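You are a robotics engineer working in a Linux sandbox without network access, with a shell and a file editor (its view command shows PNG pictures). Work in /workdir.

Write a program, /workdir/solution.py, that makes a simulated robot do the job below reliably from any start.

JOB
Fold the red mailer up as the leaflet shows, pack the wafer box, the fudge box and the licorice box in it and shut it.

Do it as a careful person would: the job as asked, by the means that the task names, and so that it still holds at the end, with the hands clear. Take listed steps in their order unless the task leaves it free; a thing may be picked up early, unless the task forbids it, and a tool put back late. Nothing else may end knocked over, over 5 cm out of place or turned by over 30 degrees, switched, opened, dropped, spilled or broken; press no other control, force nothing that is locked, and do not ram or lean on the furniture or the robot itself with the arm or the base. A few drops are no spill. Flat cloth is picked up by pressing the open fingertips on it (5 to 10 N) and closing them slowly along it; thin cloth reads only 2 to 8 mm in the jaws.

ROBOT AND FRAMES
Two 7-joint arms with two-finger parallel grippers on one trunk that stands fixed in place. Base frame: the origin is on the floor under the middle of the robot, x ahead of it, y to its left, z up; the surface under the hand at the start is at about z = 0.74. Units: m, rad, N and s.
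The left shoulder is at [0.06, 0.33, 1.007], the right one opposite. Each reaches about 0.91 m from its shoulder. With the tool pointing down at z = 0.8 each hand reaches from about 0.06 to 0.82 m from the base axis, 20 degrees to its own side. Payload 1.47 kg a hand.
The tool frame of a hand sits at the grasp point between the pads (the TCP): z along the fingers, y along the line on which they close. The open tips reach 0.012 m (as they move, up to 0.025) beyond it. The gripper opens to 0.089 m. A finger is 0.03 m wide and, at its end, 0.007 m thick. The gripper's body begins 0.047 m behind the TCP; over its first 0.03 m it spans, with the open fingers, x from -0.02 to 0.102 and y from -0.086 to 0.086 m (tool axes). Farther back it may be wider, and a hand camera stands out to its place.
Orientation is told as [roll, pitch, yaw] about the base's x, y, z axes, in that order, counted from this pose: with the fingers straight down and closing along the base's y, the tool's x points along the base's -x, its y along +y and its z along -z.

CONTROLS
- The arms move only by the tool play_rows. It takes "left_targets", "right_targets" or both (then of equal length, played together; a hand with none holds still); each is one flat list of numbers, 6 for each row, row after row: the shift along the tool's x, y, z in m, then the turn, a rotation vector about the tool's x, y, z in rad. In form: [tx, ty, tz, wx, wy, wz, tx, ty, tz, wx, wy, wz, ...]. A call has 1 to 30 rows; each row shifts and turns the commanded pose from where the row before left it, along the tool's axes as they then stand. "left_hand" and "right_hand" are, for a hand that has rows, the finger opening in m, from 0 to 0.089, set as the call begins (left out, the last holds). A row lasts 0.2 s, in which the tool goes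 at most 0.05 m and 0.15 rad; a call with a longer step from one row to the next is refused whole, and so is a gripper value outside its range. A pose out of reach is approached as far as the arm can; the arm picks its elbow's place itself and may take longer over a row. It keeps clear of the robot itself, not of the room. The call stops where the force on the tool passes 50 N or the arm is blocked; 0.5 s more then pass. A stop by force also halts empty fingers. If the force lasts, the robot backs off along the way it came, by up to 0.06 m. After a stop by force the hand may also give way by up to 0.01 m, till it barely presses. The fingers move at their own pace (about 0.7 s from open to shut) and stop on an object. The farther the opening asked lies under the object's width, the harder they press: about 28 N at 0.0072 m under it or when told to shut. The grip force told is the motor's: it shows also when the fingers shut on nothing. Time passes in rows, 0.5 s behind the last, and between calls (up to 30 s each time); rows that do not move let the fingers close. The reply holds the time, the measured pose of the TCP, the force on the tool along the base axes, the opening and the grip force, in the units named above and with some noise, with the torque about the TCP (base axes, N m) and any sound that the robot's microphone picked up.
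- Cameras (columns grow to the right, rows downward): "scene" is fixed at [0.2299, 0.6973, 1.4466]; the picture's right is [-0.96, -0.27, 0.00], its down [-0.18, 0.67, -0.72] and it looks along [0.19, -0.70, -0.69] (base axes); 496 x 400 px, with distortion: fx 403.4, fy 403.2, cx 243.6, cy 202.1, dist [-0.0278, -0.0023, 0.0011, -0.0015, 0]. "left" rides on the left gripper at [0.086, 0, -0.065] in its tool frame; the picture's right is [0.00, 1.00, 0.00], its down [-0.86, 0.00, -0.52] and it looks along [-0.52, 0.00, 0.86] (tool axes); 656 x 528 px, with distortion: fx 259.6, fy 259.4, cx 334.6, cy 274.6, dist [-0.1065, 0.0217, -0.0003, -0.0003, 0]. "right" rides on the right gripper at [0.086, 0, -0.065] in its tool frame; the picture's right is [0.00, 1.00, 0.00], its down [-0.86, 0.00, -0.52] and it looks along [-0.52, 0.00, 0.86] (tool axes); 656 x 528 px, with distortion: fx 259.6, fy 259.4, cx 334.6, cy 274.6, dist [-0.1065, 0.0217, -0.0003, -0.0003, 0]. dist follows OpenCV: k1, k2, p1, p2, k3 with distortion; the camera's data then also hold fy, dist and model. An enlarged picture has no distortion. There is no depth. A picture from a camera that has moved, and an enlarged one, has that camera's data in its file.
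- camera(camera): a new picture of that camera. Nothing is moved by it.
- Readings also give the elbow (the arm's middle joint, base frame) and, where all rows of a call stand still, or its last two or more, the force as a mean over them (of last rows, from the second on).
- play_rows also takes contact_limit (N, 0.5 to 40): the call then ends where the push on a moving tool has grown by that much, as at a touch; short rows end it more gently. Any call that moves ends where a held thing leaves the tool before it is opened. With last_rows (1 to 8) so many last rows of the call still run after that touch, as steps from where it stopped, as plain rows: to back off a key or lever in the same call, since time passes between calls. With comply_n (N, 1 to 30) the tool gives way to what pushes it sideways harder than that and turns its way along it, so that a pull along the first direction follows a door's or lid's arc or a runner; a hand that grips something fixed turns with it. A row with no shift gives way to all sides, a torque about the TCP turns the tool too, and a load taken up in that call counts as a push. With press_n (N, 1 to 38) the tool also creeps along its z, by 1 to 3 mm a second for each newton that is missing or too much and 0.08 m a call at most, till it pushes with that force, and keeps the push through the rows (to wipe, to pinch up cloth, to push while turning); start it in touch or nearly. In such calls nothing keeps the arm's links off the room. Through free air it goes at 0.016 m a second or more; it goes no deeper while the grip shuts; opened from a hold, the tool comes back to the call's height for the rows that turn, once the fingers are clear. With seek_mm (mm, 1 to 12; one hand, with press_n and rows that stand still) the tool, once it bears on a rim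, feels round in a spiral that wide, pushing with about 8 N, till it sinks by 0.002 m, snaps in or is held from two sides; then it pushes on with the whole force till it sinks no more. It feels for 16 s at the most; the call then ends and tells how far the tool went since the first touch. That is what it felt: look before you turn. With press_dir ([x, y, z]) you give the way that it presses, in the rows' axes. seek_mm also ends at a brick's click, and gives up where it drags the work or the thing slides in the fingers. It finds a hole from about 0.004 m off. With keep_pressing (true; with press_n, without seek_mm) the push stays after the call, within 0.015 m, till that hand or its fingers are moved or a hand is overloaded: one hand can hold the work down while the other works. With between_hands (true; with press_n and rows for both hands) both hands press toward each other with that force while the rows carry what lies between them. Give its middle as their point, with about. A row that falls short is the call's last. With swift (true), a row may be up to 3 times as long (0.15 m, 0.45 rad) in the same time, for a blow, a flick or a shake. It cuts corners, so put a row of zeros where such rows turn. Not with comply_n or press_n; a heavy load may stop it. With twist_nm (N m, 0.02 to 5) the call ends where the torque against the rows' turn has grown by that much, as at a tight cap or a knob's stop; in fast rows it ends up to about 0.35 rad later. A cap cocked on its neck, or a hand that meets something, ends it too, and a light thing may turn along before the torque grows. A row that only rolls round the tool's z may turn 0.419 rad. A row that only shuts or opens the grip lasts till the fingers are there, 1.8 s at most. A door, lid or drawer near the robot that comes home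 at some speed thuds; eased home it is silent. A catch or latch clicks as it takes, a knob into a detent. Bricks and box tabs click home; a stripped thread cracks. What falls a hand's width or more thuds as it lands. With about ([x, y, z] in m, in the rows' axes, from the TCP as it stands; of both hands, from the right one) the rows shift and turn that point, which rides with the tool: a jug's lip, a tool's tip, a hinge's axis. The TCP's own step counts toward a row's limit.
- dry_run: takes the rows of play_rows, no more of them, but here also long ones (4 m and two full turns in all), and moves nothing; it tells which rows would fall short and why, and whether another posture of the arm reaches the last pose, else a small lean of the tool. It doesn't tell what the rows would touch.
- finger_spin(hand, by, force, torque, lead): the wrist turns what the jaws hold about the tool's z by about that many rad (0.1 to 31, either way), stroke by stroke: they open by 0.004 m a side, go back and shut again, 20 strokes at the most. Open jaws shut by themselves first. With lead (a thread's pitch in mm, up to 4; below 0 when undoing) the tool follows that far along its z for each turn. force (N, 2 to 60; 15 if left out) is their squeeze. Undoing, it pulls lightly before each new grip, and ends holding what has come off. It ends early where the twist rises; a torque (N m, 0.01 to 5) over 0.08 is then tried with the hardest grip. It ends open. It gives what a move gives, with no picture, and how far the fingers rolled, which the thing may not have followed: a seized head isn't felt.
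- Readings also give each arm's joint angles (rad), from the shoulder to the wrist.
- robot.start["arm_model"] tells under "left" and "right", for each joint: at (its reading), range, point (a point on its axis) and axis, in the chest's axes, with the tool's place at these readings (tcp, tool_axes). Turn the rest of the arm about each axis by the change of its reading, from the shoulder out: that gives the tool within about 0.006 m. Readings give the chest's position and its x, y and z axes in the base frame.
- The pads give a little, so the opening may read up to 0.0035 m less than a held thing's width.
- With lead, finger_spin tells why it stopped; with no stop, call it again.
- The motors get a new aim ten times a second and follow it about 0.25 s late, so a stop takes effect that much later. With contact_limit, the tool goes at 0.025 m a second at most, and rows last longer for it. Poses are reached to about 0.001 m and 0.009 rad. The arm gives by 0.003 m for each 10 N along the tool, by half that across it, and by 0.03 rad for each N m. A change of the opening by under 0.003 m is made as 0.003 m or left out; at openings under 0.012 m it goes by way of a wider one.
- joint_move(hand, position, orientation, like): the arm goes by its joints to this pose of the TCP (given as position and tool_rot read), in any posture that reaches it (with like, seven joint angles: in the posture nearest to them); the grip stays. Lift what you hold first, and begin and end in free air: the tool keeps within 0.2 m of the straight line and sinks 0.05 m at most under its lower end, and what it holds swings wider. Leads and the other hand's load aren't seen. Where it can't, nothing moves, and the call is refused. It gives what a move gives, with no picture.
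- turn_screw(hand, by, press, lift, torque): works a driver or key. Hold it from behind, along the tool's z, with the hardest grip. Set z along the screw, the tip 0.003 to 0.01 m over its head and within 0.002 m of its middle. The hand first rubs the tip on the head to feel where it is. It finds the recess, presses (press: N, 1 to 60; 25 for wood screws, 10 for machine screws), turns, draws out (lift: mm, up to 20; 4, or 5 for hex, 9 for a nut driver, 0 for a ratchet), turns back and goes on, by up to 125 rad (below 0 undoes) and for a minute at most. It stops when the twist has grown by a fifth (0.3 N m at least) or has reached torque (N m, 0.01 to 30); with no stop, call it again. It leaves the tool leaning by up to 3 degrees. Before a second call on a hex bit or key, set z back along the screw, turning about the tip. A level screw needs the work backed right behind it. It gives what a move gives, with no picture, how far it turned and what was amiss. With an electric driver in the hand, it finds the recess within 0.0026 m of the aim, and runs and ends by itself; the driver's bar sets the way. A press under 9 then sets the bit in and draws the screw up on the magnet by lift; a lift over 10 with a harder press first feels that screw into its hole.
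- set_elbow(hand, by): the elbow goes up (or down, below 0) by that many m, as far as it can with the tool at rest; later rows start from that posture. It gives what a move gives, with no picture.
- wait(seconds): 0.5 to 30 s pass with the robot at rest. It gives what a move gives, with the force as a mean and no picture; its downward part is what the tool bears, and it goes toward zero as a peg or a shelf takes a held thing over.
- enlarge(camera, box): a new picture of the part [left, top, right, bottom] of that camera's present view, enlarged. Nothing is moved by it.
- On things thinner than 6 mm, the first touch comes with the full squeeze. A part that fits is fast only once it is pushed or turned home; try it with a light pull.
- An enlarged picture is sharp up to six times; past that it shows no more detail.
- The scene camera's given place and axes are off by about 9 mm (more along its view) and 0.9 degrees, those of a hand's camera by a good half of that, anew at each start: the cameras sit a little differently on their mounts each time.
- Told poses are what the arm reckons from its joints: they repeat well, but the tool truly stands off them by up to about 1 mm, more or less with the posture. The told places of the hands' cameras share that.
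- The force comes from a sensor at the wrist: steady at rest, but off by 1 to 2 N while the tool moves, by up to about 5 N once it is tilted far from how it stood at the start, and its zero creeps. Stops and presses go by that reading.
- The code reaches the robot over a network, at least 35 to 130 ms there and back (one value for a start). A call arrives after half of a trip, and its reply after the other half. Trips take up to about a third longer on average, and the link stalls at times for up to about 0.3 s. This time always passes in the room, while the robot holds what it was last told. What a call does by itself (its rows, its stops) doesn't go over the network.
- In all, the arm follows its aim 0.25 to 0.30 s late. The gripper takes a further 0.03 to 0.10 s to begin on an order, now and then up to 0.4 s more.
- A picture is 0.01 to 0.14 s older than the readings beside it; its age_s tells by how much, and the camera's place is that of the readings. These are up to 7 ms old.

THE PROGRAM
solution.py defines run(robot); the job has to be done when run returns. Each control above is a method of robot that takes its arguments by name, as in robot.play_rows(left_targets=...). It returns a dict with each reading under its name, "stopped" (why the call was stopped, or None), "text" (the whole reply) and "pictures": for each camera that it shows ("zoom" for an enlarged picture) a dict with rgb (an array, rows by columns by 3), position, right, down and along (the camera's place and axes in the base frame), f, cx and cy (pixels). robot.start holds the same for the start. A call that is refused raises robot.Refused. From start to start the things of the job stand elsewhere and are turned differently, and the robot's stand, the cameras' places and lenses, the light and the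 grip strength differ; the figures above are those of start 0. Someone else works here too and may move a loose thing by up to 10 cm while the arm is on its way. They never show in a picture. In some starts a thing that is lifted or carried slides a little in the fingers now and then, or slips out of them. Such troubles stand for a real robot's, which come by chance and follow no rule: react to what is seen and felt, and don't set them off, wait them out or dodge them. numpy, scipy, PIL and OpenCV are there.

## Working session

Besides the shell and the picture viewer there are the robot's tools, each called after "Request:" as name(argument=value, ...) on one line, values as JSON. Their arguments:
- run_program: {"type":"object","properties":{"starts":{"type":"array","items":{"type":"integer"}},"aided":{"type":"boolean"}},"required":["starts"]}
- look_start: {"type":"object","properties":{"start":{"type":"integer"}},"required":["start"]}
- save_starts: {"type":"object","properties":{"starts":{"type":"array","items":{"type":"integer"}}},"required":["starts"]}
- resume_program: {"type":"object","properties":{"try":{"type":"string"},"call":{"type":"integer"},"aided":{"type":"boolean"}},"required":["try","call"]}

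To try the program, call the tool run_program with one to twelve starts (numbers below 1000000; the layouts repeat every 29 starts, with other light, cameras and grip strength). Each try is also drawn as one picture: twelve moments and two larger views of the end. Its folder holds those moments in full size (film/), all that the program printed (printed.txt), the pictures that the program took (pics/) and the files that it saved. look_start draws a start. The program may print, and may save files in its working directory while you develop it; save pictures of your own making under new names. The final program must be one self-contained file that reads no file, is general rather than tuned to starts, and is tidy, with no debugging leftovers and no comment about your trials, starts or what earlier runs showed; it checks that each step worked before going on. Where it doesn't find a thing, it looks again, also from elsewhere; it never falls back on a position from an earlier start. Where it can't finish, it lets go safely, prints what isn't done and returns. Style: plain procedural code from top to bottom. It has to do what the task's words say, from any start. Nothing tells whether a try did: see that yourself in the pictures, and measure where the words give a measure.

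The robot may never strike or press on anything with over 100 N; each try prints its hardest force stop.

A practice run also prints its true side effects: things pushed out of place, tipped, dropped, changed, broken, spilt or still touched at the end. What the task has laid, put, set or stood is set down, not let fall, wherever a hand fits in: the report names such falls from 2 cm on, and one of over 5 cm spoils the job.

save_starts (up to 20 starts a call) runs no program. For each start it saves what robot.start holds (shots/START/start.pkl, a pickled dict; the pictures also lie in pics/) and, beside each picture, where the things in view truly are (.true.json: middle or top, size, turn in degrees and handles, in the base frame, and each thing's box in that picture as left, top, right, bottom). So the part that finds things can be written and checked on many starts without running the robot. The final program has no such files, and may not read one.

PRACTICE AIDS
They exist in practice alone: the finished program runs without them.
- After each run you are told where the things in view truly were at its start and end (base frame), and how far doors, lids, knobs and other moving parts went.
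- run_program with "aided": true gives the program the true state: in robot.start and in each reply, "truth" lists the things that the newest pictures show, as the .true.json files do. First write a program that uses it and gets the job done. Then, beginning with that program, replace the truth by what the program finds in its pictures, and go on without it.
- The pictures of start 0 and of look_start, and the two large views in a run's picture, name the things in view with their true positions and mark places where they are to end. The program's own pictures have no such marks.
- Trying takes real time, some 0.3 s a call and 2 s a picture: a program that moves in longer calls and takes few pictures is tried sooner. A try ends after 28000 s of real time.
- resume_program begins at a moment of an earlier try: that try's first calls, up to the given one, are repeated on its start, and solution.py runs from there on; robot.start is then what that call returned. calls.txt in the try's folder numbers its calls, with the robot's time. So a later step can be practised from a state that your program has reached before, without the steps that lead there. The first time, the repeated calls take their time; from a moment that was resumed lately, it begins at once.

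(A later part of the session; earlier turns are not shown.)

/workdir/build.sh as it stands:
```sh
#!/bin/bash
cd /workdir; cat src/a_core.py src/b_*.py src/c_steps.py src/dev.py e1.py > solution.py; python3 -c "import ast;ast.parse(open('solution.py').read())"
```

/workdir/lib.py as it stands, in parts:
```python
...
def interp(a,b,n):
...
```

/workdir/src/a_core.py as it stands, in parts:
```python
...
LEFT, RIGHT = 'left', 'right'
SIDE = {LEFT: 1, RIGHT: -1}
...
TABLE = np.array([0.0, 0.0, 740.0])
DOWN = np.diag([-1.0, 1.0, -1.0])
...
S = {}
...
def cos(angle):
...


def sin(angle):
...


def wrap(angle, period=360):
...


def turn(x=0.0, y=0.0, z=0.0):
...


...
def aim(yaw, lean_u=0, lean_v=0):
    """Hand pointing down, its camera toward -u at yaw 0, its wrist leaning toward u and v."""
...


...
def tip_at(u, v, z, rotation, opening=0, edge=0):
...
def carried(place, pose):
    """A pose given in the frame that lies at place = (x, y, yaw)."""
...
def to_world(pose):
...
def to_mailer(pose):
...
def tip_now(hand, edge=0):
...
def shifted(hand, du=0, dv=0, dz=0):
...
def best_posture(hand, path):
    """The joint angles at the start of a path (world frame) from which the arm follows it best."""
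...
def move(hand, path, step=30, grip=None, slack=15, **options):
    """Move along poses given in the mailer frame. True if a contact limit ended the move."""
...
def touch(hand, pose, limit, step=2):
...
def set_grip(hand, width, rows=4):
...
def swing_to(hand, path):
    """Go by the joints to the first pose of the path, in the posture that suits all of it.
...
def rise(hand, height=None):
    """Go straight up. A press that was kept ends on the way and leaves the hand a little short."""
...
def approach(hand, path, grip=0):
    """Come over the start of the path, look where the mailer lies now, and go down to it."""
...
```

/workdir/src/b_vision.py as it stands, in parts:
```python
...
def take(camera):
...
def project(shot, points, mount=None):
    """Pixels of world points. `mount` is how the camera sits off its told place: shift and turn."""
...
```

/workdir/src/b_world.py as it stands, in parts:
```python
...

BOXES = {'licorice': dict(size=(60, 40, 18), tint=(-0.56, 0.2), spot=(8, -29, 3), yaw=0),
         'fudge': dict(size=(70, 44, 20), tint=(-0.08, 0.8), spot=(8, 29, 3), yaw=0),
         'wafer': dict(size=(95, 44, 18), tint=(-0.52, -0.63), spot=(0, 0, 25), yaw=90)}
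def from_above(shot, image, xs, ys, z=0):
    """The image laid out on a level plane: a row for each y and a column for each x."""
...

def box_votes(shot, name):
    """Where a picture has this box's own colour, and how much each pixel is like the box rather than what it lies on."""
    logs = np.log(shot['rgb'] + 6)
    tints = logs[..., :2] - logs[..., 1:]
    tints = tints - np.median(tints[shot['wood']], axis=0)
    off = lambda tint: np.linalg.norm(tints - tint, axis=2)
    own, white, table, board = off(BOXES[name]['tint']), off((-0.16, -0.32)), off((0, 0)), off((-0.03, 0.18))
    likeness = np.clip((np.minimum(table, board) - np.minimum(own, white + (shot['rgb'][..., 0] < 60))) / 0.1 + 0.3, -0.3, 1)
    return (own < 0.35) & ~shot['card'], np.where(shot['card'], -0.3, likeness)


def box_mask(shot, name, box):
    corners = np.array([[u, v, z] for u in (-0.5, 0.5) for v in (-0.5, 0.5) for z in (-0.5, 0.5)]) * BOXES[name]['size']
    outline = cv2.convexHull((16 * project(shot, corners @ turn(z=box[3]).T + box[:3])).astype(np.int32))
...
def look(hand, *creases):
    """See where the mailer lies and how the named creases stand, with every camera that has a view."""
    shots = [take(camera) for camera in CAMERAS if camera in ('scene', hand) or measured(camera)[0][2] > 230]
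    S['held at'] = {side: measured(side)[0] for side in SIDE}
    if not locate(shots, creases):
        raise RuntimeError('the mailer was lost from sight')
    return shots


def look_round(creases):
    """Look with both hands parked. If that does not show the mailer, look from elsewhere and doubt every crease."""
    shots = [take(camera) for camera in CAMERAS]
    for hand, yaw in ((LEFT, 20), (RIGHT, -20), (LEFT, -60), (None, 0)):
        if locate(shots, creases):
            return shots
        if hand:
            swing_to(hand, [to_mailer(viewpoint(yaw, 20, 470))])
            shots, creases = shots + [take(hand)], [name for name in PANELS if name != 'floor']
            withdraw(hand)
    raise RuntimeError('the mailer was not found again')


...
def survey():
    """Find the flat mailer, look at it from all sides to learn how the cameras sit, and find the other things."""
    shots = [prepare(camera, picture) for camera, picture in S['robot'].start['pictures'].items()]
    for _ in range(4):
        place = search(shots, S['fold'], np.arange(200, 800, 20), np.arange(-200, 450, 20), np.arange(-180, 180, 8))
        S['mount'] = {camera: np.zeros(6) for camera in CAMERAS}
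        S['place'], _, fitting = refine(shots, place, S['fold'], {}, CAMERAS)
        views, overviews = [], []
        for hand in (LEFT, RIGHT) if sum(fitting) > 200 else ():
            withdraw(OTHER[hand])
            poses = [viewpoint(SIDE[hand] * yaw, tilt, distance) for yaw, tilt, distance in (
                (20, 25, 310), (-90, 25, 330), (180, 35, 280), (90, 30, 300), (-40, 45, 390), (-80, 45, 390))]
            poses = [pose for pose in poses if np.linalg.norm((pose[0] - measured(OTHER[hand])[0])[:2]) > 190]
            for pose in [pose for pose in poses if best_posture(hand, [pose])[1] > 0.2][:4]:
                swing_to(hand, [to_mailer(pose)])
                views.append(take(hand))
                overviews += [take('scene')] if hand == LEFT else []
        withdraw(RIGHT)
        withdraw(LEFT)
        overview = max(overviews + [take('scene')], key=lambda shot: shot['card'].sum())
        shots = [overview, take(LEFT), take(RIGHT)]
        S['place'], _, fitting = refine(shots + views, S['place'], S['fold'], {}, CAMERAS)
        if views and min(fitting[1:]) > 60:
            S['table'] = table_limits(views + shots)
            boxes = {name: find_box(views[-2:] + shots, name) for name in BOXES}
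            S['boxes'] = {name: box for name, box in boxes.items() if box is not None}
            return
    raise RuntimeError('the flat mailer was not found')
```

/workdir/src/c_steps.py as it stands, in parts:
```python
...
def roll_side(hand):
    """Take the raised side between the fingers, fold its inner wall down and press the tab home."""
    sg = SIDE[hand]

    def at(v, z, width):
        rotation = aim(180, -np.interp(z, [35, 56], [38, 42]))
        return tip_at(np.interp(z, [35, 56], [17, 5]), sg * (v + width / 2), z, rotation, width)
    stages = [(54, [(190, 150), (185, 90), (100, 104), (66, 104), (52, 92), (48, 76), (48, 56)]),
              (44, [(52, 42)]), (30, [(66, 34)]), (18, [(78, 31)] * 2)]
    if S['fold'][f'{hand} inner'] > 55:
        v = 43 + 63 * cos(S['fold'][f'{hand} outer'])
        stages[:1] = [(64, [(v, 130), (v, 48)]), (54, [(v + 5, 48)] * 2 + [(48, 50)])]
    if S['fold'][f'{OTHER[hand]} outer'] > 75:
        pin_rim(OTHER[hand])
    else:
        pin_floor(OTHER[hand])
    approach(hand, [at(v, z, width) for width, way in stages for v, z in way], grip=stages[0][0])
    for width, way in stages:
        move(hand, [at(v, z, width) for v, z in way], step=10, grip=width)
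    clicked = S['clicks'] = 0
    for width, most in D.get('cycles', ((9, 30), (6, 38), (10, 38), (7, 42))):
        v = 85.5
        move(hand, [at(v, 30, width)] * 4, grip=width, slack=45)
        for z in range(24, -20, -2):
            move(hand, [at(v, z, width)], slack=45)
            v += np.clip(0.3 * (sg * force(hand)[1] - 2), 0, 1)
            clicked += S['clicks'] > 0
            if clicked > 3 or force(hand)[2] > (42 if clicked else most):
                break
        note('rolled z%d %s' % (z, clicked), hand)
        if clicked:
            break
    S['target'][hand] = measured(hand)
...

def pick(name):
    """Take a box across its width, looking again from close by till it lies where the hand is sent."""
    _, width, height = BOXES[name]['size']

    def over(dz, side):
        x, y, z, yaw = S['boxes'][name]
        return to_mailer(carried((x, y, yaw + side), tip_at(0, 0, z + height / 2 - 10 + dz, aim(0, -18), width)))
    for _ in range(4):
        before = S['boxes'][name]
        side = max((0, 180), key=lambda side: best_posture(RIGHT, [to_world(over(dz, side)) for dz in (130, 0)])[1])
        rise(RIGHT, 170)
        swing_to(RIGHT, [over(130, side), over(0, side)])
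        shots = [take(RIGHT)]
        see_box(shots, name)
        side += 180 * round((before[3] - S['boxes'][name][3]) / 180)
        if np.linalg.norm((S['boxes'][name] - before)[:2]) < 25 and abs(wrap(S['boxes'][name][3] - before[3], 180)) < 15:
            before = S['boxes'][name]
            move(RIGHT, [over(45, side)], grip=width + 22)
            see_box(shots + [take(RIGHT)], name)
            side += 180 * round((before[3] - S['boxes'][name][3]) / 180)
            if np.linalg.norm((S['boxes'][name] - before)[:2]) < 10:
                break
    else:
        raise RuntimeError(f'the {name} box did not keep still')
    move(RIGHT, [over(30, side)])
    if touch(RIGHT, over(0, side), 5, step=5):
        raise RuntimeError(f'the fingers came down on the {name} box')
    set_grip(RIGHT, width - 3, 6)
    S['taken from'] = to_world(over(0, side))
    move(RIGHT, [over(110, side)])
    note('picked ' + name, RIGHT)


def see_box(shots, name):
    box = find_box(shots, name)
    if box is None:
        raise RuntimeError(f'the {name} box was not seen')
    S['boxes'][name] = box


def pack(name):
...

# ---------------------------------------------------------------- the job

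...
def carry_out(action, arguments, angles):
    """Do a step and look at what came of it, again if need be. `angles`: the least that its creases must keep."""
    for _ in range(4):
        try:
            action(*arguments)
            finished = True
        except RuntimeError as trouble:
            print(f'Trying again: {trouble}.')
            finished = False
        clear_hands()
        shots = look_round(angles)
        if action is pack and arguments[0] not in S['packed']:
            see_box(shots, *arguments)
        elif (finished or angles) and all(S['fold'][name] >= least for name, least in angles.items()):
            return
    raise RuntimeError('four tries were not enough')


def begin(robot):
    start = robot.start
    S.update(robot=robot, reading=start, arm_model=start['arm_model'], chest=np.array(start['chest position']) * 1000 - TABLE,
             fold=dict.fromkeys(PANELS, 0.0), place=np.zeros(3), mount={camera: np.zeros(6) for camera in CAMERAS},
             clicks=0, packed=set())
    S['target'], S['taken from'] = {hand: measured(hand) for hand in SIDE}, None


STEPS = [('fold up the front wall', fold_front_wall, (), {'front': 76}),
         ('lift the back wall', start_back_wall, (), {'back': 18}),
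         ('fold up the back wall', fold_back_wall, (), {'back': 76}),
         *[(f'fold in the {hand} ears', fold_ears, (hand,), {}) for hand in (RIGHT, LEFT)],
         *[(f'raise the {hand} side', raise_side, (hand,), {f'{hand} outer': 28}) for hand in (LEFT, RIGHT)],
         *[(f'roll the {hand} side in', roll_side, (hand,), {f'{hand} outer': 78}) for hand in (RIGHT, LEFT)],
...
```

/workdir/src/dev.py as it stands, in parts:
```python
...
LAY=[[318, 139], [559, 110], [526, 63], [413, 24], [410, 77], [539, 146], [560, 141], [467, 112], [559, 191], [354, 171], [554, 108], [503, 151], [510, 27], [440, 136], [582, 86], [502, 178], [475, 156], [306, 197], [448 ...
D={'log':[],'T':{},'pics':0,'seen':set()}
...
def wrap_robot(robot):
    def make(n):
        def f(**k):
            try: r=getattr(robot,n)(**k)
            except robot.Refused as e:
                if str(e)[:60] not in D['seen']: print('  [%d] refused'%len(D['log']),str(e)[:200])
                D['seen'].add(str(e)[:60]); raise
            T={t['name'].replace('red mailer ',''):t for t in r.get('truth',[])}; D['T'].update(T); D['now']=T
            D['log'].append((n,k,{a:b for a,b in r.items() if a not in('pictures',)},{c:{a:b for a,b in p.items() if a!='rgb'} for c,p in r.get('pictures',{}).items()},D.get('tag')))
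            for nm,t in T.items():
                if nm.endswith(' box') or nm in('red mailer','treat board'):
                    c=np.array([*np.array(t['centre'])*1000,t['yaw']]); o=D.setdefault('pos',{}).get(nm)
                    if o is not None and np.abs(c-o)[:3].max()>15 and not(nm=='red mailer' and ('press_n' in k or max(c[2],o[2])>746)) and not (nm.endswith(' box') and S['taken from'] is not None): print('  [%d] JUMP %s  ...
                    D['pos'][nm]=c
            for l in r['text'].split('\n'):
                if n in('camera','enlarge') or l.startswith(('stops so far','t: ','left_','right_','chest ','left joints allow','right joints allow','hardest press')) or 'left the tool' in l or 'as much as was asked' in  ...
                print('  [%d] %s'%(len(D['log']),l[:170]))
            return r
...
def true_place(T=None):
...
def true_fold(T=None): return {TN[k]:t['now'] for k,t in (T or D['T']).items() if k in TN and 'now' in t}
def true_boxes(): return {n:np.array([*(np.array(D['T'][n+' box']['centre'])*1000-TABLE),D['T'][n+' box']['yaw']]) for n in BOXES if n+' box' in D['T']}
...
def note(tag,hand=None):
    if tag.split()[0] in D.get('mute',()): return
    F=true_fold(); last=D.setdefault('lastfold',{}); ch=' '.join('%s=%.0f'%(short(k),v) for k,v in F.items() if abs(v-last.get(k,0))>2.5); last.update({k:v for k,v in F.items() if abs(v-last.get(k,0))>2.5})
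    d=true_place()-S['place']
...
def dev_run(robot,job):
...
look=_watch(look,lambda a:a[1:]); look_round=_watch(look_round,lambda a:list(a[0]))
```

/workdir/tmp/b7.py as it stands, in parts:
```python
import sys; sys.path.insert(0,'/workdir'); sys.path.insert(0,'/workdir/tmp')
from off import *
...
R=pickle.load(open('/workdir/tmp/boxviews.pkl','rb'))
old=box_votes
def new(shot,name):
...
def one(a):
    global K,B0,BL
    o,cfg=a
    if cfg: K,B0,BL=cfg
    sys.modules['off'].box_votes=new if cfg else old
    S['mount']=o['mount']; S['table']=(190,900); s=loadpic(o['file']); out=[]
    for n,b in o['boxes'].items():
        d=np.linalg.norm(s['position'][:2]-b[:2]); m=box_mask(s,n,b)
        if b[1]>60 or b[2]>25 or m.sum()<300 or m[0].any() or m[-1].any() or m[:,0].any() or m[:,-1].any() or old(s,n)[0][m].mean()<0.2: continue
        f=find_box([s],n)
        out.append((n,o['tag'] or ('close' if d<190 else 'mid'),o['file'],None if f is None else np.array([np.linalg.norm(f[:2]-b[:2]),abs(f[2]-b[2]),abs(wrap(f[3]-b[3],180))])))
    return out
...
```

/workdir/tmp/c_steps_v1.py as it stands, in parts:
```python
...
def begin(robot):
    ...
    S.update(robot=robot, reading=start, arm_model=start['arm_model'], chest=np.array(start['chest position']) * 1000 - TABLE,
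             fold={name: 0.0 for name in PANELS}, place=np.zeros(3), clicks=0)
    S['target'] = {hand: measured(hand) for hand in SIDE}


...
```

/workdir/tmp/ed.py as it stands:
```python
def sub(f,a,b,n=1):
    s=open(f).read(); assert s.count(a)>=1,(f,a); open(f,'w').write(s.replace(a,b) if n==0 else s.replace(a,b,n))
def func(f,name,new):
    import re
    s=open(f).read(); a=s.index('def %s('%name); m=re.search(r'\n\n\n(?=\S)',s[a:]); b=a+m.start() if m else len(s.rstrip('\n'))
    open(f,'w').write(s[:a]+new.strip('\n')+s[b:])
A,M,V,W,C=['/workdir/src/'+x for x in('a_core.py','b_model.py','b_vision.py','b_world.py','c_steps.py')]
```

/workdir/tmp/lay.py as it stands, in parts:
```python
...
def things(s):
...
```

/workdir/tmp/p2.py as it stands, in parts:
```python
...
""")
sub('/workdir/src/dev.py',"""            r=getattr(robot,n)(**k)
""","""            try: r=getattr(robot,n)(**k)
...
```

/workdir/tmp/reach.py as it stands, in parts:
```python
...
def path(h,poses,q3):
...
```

```bash
cd /workdir/tmp && cat > p13.py <<'EOF'
from ed import *
import re
sub(W,"""BOXES = {'licorice': dict(size=(60, 40, 18), tint=(-0.56, 0.2), spot=(8, -29, 3), yaw=0),
         'fudge': dict(size=(70, 44, 20), tint=(-0.08, 0.8), spot=(8, 29, 3), yaw=0),""","""BOXES = {'licorice': dict(size=(60, 40, 18), tint=(-0.56, 0.2), spot=(5, 29, 3), yaw=0),
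         'fudge': dict(size=(70, 44, 20), tint=(-0.08, 0.8), spot=(5, -29, 3), yaw=0),""")
func(W,'box_votes','''
def box_votes(shot, name):
    """Where a picture has this box's own colour, and how much each pixel is like its print, that colour and white."""
    logs = np.log(shot['rgb'] + 6)
    tints = logs[..., :2] - logs[..., 1:]
    tints = tints - np.median(tints[shot['wood']], axis=0)
    off = lambda tint: np.linalg.norm((tints - tint) * (2.5, 1), axis=2)
    own, white, table, board = np.array([BOXES[name]['tint'], (-0.16, -0.32), (0, 0), (-0.03, 0.18)])
    blend = np.clip((tints - white) @ (own - white) / np.sum((own - white) ** 2), 0, 1.3)
    likeness = (np.minimum(np.minimum(off(table), off(board)), 0.45) - off(white + blend[..., None] * (own - white))) / 0.1 + 0.15
    likeness[shot['card'] | (shot['rgb'][..., 0] < 60) & (blend < 0.3)] = -0.3
    return (np.linalg.norm(tints - own, axis=2) < 0.35) & ~shot['card'], np.clip(likeness, -0.3, 1)
''')
func(W,'box_mask','''
def box_mask(shot, box):
    """A box is given as its middle, its yaw and its length, width and height as it lies."""
    corners = np.array([[u, v, z] for u in (-0.5, 0.5) for v in (-0.5, 0.5) for z in (-0.5, 0.5)]) * box[4:]
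    outline = cv2.convexHull((16 * project(shot, corners @ turn(z=box[3]).T + box[:3])).astype(np.int32))
    return cv2.fillConvexPoly(np.zeros(shot['card'].shape, np.uint8), outline, 1, shift=4) > 0


def by_mailer(box):
    """The u and v of a box, and whether that is inside the mailer's walls."""
    u, v, _ = to_mailer((box[:3], DOWN))[0]
    return np.array([u, v]), abs(u) < 52 and abs(v) < 90
''')
func(W,'find_box','''
def find_box(shots, name, on_edge=False):
    """A box that lies on the board, the table, the mailer's floor or another box; None if the pictures do not show it."""
    votes = [box_votes(shot, name) for shot in shots]
    xs, ys = np.arange(S['table'][0], 950, 4), np.arange(-560, 500, 4)
    seen = [cv2.blur(from_above(shot, own.astype(np.float32), xs, ys, 22), (11, 11)) for shot, (own, _) in zip(shots, votes)]
    row, column = np.unravel_index(np.argmax(sum(seen)), seen[0].shape)
    views = [(shot, likeness) for shot, (_, likeness), share in zip(shots, votes, seen) if share[row, column] > 0.15]
    if not views:
        return None
    score = lambda box: sum(likeness[box_mask(shot, box)].sum() for shot, likeness in views)
    x, y, (length, width, height) = xs[column], ys[row], BOXES[name]['size']
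    floors = {3: 1, 23: 1} if by_mailer(np.array([x, y, 0]))[1] else {9: 1, 0: 0.97, 28: 0.94}
    sizes = {(length, width, height): 1, (length, height, width): 0.9 * on_edge, (width, height, length): 0.85 * on_edge}
    fits = []
    for floor, size in [(floor, size) for floor in floors for size in sizes if sizes[size]]:
        box = max((np.array([x + dx, y + dy, floor + size[2] / 2, yaw, *size])
                   for yaw in range(0, 180, 15) for dx in (-9, 0, 9) for dy in (-9, 0, 9)), key=score)
        for step in (6, 6, 4, 4, 2, 2, 2, 1, 1, 1, 0.5, 0.5):
            for way in np.eye(7)[[0, 1, 3]]:
                box = max((box, box + step * way, box - step * way), key=score)
        fits.append((score(box) * floors[floor] * sizes[size], box))
    best, box = max(fits, key=lambda fit: fit[0])
    return box if best > 0.3 * sum(box_mask(shot, box).sum() for shot, _ in views) else None
''')
func(W,'viewpoint','''
def viewpoint(target, yaw, tilt, distance):
    """The hand's pose (world frame) in which its camera looks at this x and y of the table, tilted toward `yaw`."""
    rotation = turn(z=yaw) @ aim(0, 31 - tilt)
    return np.array([target[0], target[1], 0]) - rotation @ (distance * np.array([-0.52, 0, 0.86]) + [86, 0, -65]), rotation


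def seek_box(name):
    """Look straight down on a box: where it was last, else in the mailer and here and there on the table."""
    near = S['table'][0]
    spots = [S['place'][:2], (near + 150, -100), (near + 150, -300), (near + 330, -220)]
    spots[:0] = [S['boxes'][name][:2]] if name in S['boxes'] else []
    for _ in range(8):
        if not spots:
            break
        spot = spots.pop(0)
        pose = max((viewpoint(spot, yaw, 0, 390) for yaw in (180, -90, 0)), key=lambda pose: best_posture(RIGHT, [pose])[1])
        rise(RIGHT)
        swing_to(RIGHT, [to_mailer(pose)])
        box = find_box([take(RIGHT)], name, on_edge=True)
        if box is not None:
            S['boxes'][name] = box
            if np.linalg.norm(box[:2] - spot) < 35:
                return box
            spots.insert(0, box[:2])
    raise RuntimeError(f'the {name} box was not seen')
''')
sub(W,"viewpoint(yaw, 20, 470)","viewpoint(S['place'], yaw, 20, 470)")
sub(W,"""        views, overviews = [], []
""","""        middle, views, overviews = to_world(([60, 0, 0], DOWN))[0], [], []
""")
sub(W,"viewpoint(SIDE[hand] * yaw, tilt, distance)","viewpoint(middle, SIDE[hand] * yaw, tilt, distance)")
s=open(C).read(); a=s.index("def pick(name):"); b=s.index("# ---------------------------------------------------------------- the job")
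s=s[:a]+'''def pick(name):
    """Take a box across its width, looking twice more on the way down. Near the mailer the camera stays on its far side."""
    box = S['boxes'][name].copy()
    width, height = box[5:]
    over = lambda dz: to_mailer(carried((*box[:2], box[3] + side), tip_at(0, 0, box[2] + height / 2 - 10 + dz, aim(0, -18), width)))
    beside, shots, margins = by_mailer(box)[0][1] > -290, [], {}
    for side in (0, 180):
        if not beside or sin(box[3] + side - S['place'][2]) > -0.2:
            margins[side] = best_posture(RIGHT, [to_world(over(130)), to_world(over(0))])[1]
    side = max(margins, key=margins.get)
    swing_to(RIGHT, [over(260 if beside else 130), over(0)])
    for dz in (130, 45):
        move(RIGHT, [over(dz)], grip=width + 22 if dz < 100 else None)
        shots.append(take(RIGHT))
        seen = find_box(shots, name)
        if seen is None or np.linalg.norm((seen - box)[:2]) > 20:
            raise RuntimeError(f'the {name} box had moved')
        box[:4] = *seen[:3], box[3] + wrap(seen[3] - box[3], 180)
    move(RIGHT, [over(30)])
    if touch(RIGHT, over(0), 5, step=5):
        raise RuntimeError(f'the fingers came down on the {name} box')
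    set_grip(RIGHT, width - 3, 6)
    S['taken from'] = to_world(over(0))
    move(RIGHT, [over(110)])
    note('picked ' + name, RIGHT)


def set_down(name):
    """Carry the box low over the side wall and lower it on its spot till it touches."""
    box = BOXES[name]
    (_, width, height), (u, v, floor) = box['size'], box['spot']
    rotation = turn(0, -18 if box['yaw'] else 0) @ turn(z=box['yaw']) @ aim(0, -18)
    at = lambda du, dv, z: tip_at(u + du, v + dv, z, rotation, width)
    low = floor + height - 10
    way = [at(-10, -230 - v, 125), at(-10, -180 - v, 90), at(-10, 0, 90), at(0, 0, 60), at(0, 0, low + 12)]
    swing_to(RIGHT, way)
    look(RIGHT)
    move(RIGHT, way[:3])
    if move(RIGHT, way[3:], step=4, contact_limit=4) and tip_now(RIGHT)[2] > 51:
        raise RuntimeError(f'the {name} box did not go into the mailer')
    touch(RIGHT, at(0, 0, low - 4), 2, step=1)
    note('down ' + name, RIGHT)
    S['taken from'], S['boxes'][name][:2] = None, to_world(([u, v, 0], DOWN))[0][:2]
    move(RIGHT, [shifted(RIGHT, dz=1)] * 3, grip=width + 6)
    move(RIGHT, way[3:1:-1], step=15)


def drag_box(box, shift):
    """Slide a box with the shut fingers on its top. One that stands on edge tips over."""
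    u, v = by_mailer(box)[0] + 5 * shift / np.linalg.norm(shift)
    u, yaws = (min(u, 10), [0]) if v > -200 else (u, [0, 180])
    ways = [[tip_at(u + part * shift[0], v + part * shift[1], box[2] + box[6] / 2 + dz, turn(z=yaw) @ aim(0, -18), edge=1)
             for part, dz in ((0, 35), (0, -25), (1, 0))] for yaw in yaws]
    way = max(ways, key=lambda way: best_posture(RIGHT, [to_world(pose) for pose in way])[1])
    approach(RIGHT, way)
    if not touch(RIGHT, way[1], 2) or tip_now(RIGHT, 1)[2] < 12:
        raise RuntimeError('the fingers missed the box')
    move(RIGHT, [shifted(RIGHT)] * 3 + [shifted(RIGHT, *shift)], step=6, slack=40, press_n=5)
    note('dragged', RIGHT)


def pack(name):
    """Bring a box to its spot in the mailer from wherever it lies, also after a fall."""
    for _ in range(7):
        box = seek_box(name)
        here, inside = by_mailer(box)
        shift = (BOXES[name]['spot'][:2] if inside else (0, -250)) - here
        across = turn(z=box[3] - S['place'][2])[:2, 1]
        note('box %s %s %s' % (name, here, box[2:]))
        if box[6] > 30:
            drag_box(box, np.copysign(28, across @ shift) * across)
        elif inside and np.linalg.norm(shift) < 12:
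            return
        elif here[1] > -225:
            drag_box(box, 1.1 * shift)
        else:
            pick(name)
            set_down(name)
    raise RuntimeError(f'the {name} box would not get to its spot')


'''+s[b:]
open(C,'w').write(s)
sub(C,"""        shots = look_round(angles)
        if action is pack and arguments[0] not in S['packed']:
            see_box(shots, *arguments)
        elif (finished""","""        look_round(angles)
        if (finished""")
sub(C,"clicks=0, packed=set())","clicks=0)")
sub(W,"""            return shots
        if hand:""","""            return
        if hand:""")
# roll retry
sub(C,"""    def at(v, z, width):
        rotation = aim(180, -np.interp(z, [35, 56], [38, 42]))""","""    def at(width, v, z, tilt=0):
        rotation = aim(180, -np.interp(z, [35, 56], [38, 42]), sg * tilt)""")
sub(C,"""        v = 43 + 63 * cos(S['fold'][f'{hand} outer'])
        stages[:1] = [(64, [(v, 130), (v, 48)]), (54, [(v + 5, 48)] * 2 + [(48, 50)])]
""","""        v = 55 + 63 * cos(S['fold'][f'{hand} outer'])
        stages[0] = 54, [(v, 130, 25), (v, 68, 25), (65, 70, 25), (48, 56)]
""")
sub(C,"[at(v, z, width) for width, way in stages for v, z in way]","[at(width, *point) for width, way in stages for point in way]")
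sub(C,"[at(v, z, width) for v, z in way]","[at(width, *point) for point in way]")
sub(C,"at(v, 30, width)","at(width, v, 30)")
sub(C,"[at(v, z, width)]","[at(width, v, z)]")
EOF
python3 p13.py; cd ..; sed -n '/^def roll_side/,/^def pin_rim/p' src/c_steps.py | head -24
cat > e1.py <<'EOF'
D['mute']=('pressed','peel','front','back','ear','side','stage','down','picked','wing','tuck','entered','seen','slid','onflap')
DROPS={}   # layout: {box: [(v at which the fingers open, z)...]}
DROPS[4]={'licorice':[(-135,90),(-30,90)],'fudge':[(-92,90),(-75,90)],'wafer':[(-100,90),(-45,90)]}
DROPS[11]={'licorice':[(-95,90),(-80,90)],'fudge':[(-125,90),(10,90)],'wafer':[(-160,90),(-70,90)]}
def job():
    global set_down
    D['tag']='survey'; survey(); D['tag']=None; B=true_boxes()
    k=int(np.argmin(np.linalg.norm(np.array(LAY)-S['place'][:2],axis=1)))
    print('layout',k,'err',S['place']-true_place(),'table',[int(x) for x in S['table']],'boxes',[int(np.abs(S['boxes'][n][:3]-B[n][:3]).max()) if n in S['boxes'] and n in B else None for n in BOXES])
    plain=set_down
    def set_down(name):
        todo=DROPS.get(k,{}).get(name)
        if not todo: return plain(name)
        v,z=todo.pop(0); box=BOXES[name]; w=box['size'][1]; rotation=turn(0,-18 if box['yaw'] else 0)@turn(z=box['yaw'])@aim(0,-18)
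        way=[tip_at(box['spot'][0]-10,a,b,rotation,w) for a,b in((-230,125),(-180,90),(v,z))]
        swing_to(RIGHT,way); move(RIGHT,way); print('DROP',name,v); move(RIGHT,[way[-1]]*3,grip=w+4)
    for words,action,*step in STEPS:
        if action is roll_side and k==4:
            def action(h,n=[]):
                D.pop('cycles',0)
                if not n: D['cycles']=((9,12),); n.append(1)
                roll_side(h)
        carry_out(action,*step)
    note('end')
def run(robot):
    def j():
        S['place']=np.zeros(3); job()
    dev_run(robot,j)
EOF
python3 - <<'EOF'
import sys; sys.path.insert(0,'/workdir/tmp')
from ed import *
f='/workdir/src/dev.py'
sub(f,"""    F=true_fold(); last=""","""    if tag.startswith('box '):
        t=D['T'].get(tag.split()[1]+' box'); print(' ',len(D['log']),tag[4:],'true',to_mailer((np.array(t['centre'])*1000-TABLE,DOWN))[0],t['yaw']%180); return
    F=true_fold(); last=""")
sub(f,"and not (nm.endswith(' box') and S['taken from'] is not None)","and not (nm.endswith(' box') and (S['taken from'] is not None or len(D['log'])>450))")
EOF
./build.sh; sed -i "s/box_mask(s,n,b)/box_mask(s,np.r_[b,BOXES[n]['size']])/; s/sys.modules\['off'\].box_votes=new if cfg else old/S['place']=np.array([490,170,0.])/; s/f=find_box(\[s\],n)/f=find_box([s],n,cfg is not None)/" tmp/b7.py; time python3 tmp/b7.py "[None]" 2
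```

```text
def roll_side(hand):
    """Take the raised side between the fingers, fold its inner wall down and press the tab home."""
    sg = SIDE[hand]

    def at(width, v, z, tilt=0):
        rotation = aim(180, -np.interp(z, [35, 56], [38, 42]), sg * tilt)
        return tip_at(np.interp(z, [35, 56], [17, 5]), sg * (v + width / 2), z, rotation, width)
    stages = [(54, [(190, 150), (185, 90), (100, 104), (66, 104), (52, 92), (48, 76), (48, 56)]),
              (44, [(52, 42)]), (30, [(66, 34)]), (18, [(78, 31)] * 2)]
    if S['fold'][f'{hand} inner'] > 55:
        v = 55 + 63 * cos(S['fold'][f'{hand} outer'])
        stages[0] = 54, [(v, 130, 25), (v, 68, 25), (65, 70, 25), (48, 56)]
    if S['fold'][f'{OTHER[hand]} outer'] > 75:
        pin_rim(OTHER[hand])
    else:
        pin_floor(OTHER[hand])
    approach(hand, [at(width, *point) for width, way in stages for point in way], grip=stages[0][0])
    for width, way in stages:
        move(hand, [at(width, *point) for point in way], step=10, grip=width)
    clicked = S['clicks'] = 0
    for width, most in D.get('cycles', ((9, 30), (6, 38), (10, 38), (7, 42))):
        v = 85.5
        move(hand, [at(width, v, 30)] * 4, grip=width, slack=45)
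        for z in range(24, -20, -2):
None
   licorice close 18 none 0 xy [3.8 7.  8.6] z wrong 0 yaw [0. 1. 1.]
   licorice survey 27 none 1 xy [ 3.5  6.5 21.1] z wrong 2 yaw [ 2.  15.5 72.5]
   fudge close 35 none 0 xy [ 2.5 23.4 27.2] z wrong 8 yaw [ 0.5 89.  89.5]
   fudge survey 17 none 0 xy [ 2.1 14.4 42.9] z wrong 2 yaw [ 1.  15.2 76. ]
   wafer close 29 none 0 xy [1.1 3.3 4.5] z wrong 0 yaw [0.5 1.  1. ]
   wafer survey 9 none 0 xy [ 2.5 10.9 34.4] z wrong 1 yaw [ 0.5 21.4 83. ]
real	0m15.818s
user	0m26.594s
sys	0m2.337s
```

```bash
cd /workdir && cp src/b_world.py tmp/b_world.bak; for v in "0.45 0.0" "0.7 0.0" "9 0.0" "0.7 0.94" "9 0.94" "0.7 0.88"; do set -- $v; cp tmp/b_world.bak src/b_world.py; sed -i "s/off(board)), 0.45)/off(board)), $1)/; s/28: 0.94/28: $2/" src/b_world.py; echo $v; python3 tmp/b7.py "[None]" 2 | grep close; done; cp tmp/b_world.bak src/b_world.py
```

```text
0.45 0.0
   licorice close 18 none 0 xy [3.8 7.  8.6] z wrong 0 yaw [0. 1. 1.]
   fudge close 35 none 0 xy [1.6 3.6 6.1] z wrong 0 yaw [0.5 1.  2. ]
   wafer close 29 none 0 xy [1.1 3.3 4.5] z wrong 0 yaw [0.5 1.  1. ]
0.7 0.0
   licorice close 18 none 0 xy [2.2 3.7 4.6] z wrong 0 yaw [0. 1. 1.]
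   fudge close 35 none 0 xy [1.1 2.  2.2] z wrong 0 yaw [0.5 1.  1.5]
   wafer close 29 none 0 xy [1.1 3.3 4.5] z wrong 0 yaw [0.5 1.  1. ]
9 0.0
   licorice close 18 none 0 xy [1.8 2.7 3. ] z wrong 0 yaw [0.5 1.  1. ]
   fudge close 35 none 0 xy [1.  2.  2.2] z wrong 0 yaw [0.5 1.  1.5]
   wafer close 29 none 0 xy [1.1 3.3 4.5] z wrong 0 yaw [0.5 1.  1. ]
0.7 0.94
   licorice close 18 none 0 xy [2.2 3.7 4.6] z wrong 0 yaw [0. 1. 1.]
   fudge close 35 none 0 xy [ 1.1  2.2 26.4] z wrong 3 yaw [ 0.5  1.3 89. ]
   wafer close 29 none 0 xy [1.1 3.3 4.5] z wrong 0 yaw [0.5 1.  1. ]
9 0.94
   licorice close 18 none 0 xy [1.8 2.7 3. ] z wrong 0 yaw [0.5 1.  1. ]
   fudge close 35 none 0 xy [ 1.1  2.2 28.3] z wrong 3 yaw [ 0.5  1.3 86. ]
   wafer close 29 none 0 xy [1.1 3.3 4.5] z wrong 0 yaw [0.5 1.  1. ]
0.7 0.88
   licorice close 18 none 0 xy [2.2 3.7 4.6] z wrong 0 yaw [0. 1. 1.]
   fudge close 35 none 0 xy [ 1.1  2.1 26.4] z wrong 1 yaw [ 0.5  1.  89. ]
   wafer close 29 none 0 xy [1.1 3.3 4.5] z wrong 0 yaw [0.5 1.  1. ]
```

```bash
cd /workdir/tmp && cat > p14.py <<'EOF'
from ed import *
func(W,'box_votes','''
def box_votes(shot, name):
    """Where a picture has this box's own colour, and how much more each pixel is like its print than like other things."""
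    logs = np.log(shot['rgb'] + 6)
    tints = logs[..., :2] - logs[..., 1:]
    tints = tints - np.median(tints[shot['wood']], axis=0)
    white, table, board = np.array([(-0.16, -0.32), (0, 0), (-0.03, 0.18)])
    off = lambda tint: np.linalg.norm((tints - tint) * (2.5, 1), axis=2)
    blend = lambda tint: np.clip((tints - white) @ (tint - white) / np.sum((tint - white) ** 2), 0, 1.3)
    off_print = {key: off(white + blend(box['tint'])[..., None] * (box['tint'] - white)) for key, box in BOXES.items()}
    off_rest = np.min([off(table), off(board)] + [off_print[key] + 0.15 for key in BOXES], axis=0)
    likeness = np.clip((off_rest - off_print[name]) / 0.1 + 0.15, -0.3, 1)
    likeness[shot['card'] | (shot['rgb'][..., 0] < 60) & (blend(BOXES[name]['tint']) < 0.3)] = -0.3
    return (np.linalg.norm(tints - BOXES[name]['tint'], axis=2) < 0.35) & ~shot['card'], likeness
''')
EOF
python3 p14.py; cd ..; time python3 tmp/b7.py "[None,(1,1,1)]" 1
```

```text
None
   licorice close 35 none 0 xy [1.8 2.8 3.2] z wrong 0 yaw [0.5 1.  2. ]
   licorice survey 52 none 2 xy [2.1 4.6 7.8] z wrong 0 yaw [ 1.2  5.2 15. ]
   fudge close 69 none 0 xy [1.1 2.  2.2] z wrong 0 yaw [0.5 1.  1.5]
   fudge survey 34 none 0 xy [ 2.1 35.4 43.4] z wrong 5 yaw [ 2. 21. 86.]
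   wafer close 60 none 0 xy [1.8 3.5 4.7] z wrong 0 yaw [0.5 1.  2. ]
   wafer survey 17 none 1 xy [ 2.   5.8 39.8] z wrong 0 yaw [ 0.8  7.  82.5]
(1, 1, 1)
   licorice close 35 none 0 xy [1.8 2.8 3.2] z wrong 0 yaw [0.5 1.  2. ]
   licorice survey 52 none 2 xy [ 2.1  4.6 39.6] z wrong 2 yaw [ 1.5  7.1 44. ]
   fudge close 69 none 0 xy [ 1.1  2.  32.3] z wrong 1 yaw [ 0.5  1.  34. ]
   fudge survey 34 none 0 xy [ 2.1 35.4 43.4] z wrong 5 yaw [ 2. 21. 86.]
   wafer close 60 none 4 xy [ 2.5 44.9 47.2] z wrong 15 yaw [ 0.5 38.5 66. ]
   wafer survey 17 none 0 xy [ 2.2 40.2 65.5] z wrong 3 yaw [ 1.  12.7 74. ]
real	1m44.223s
user	3m5.699s
sys	0m7.057s
```

```bash
cd /workdir && ./build.sh
```

```text
(no output)
```

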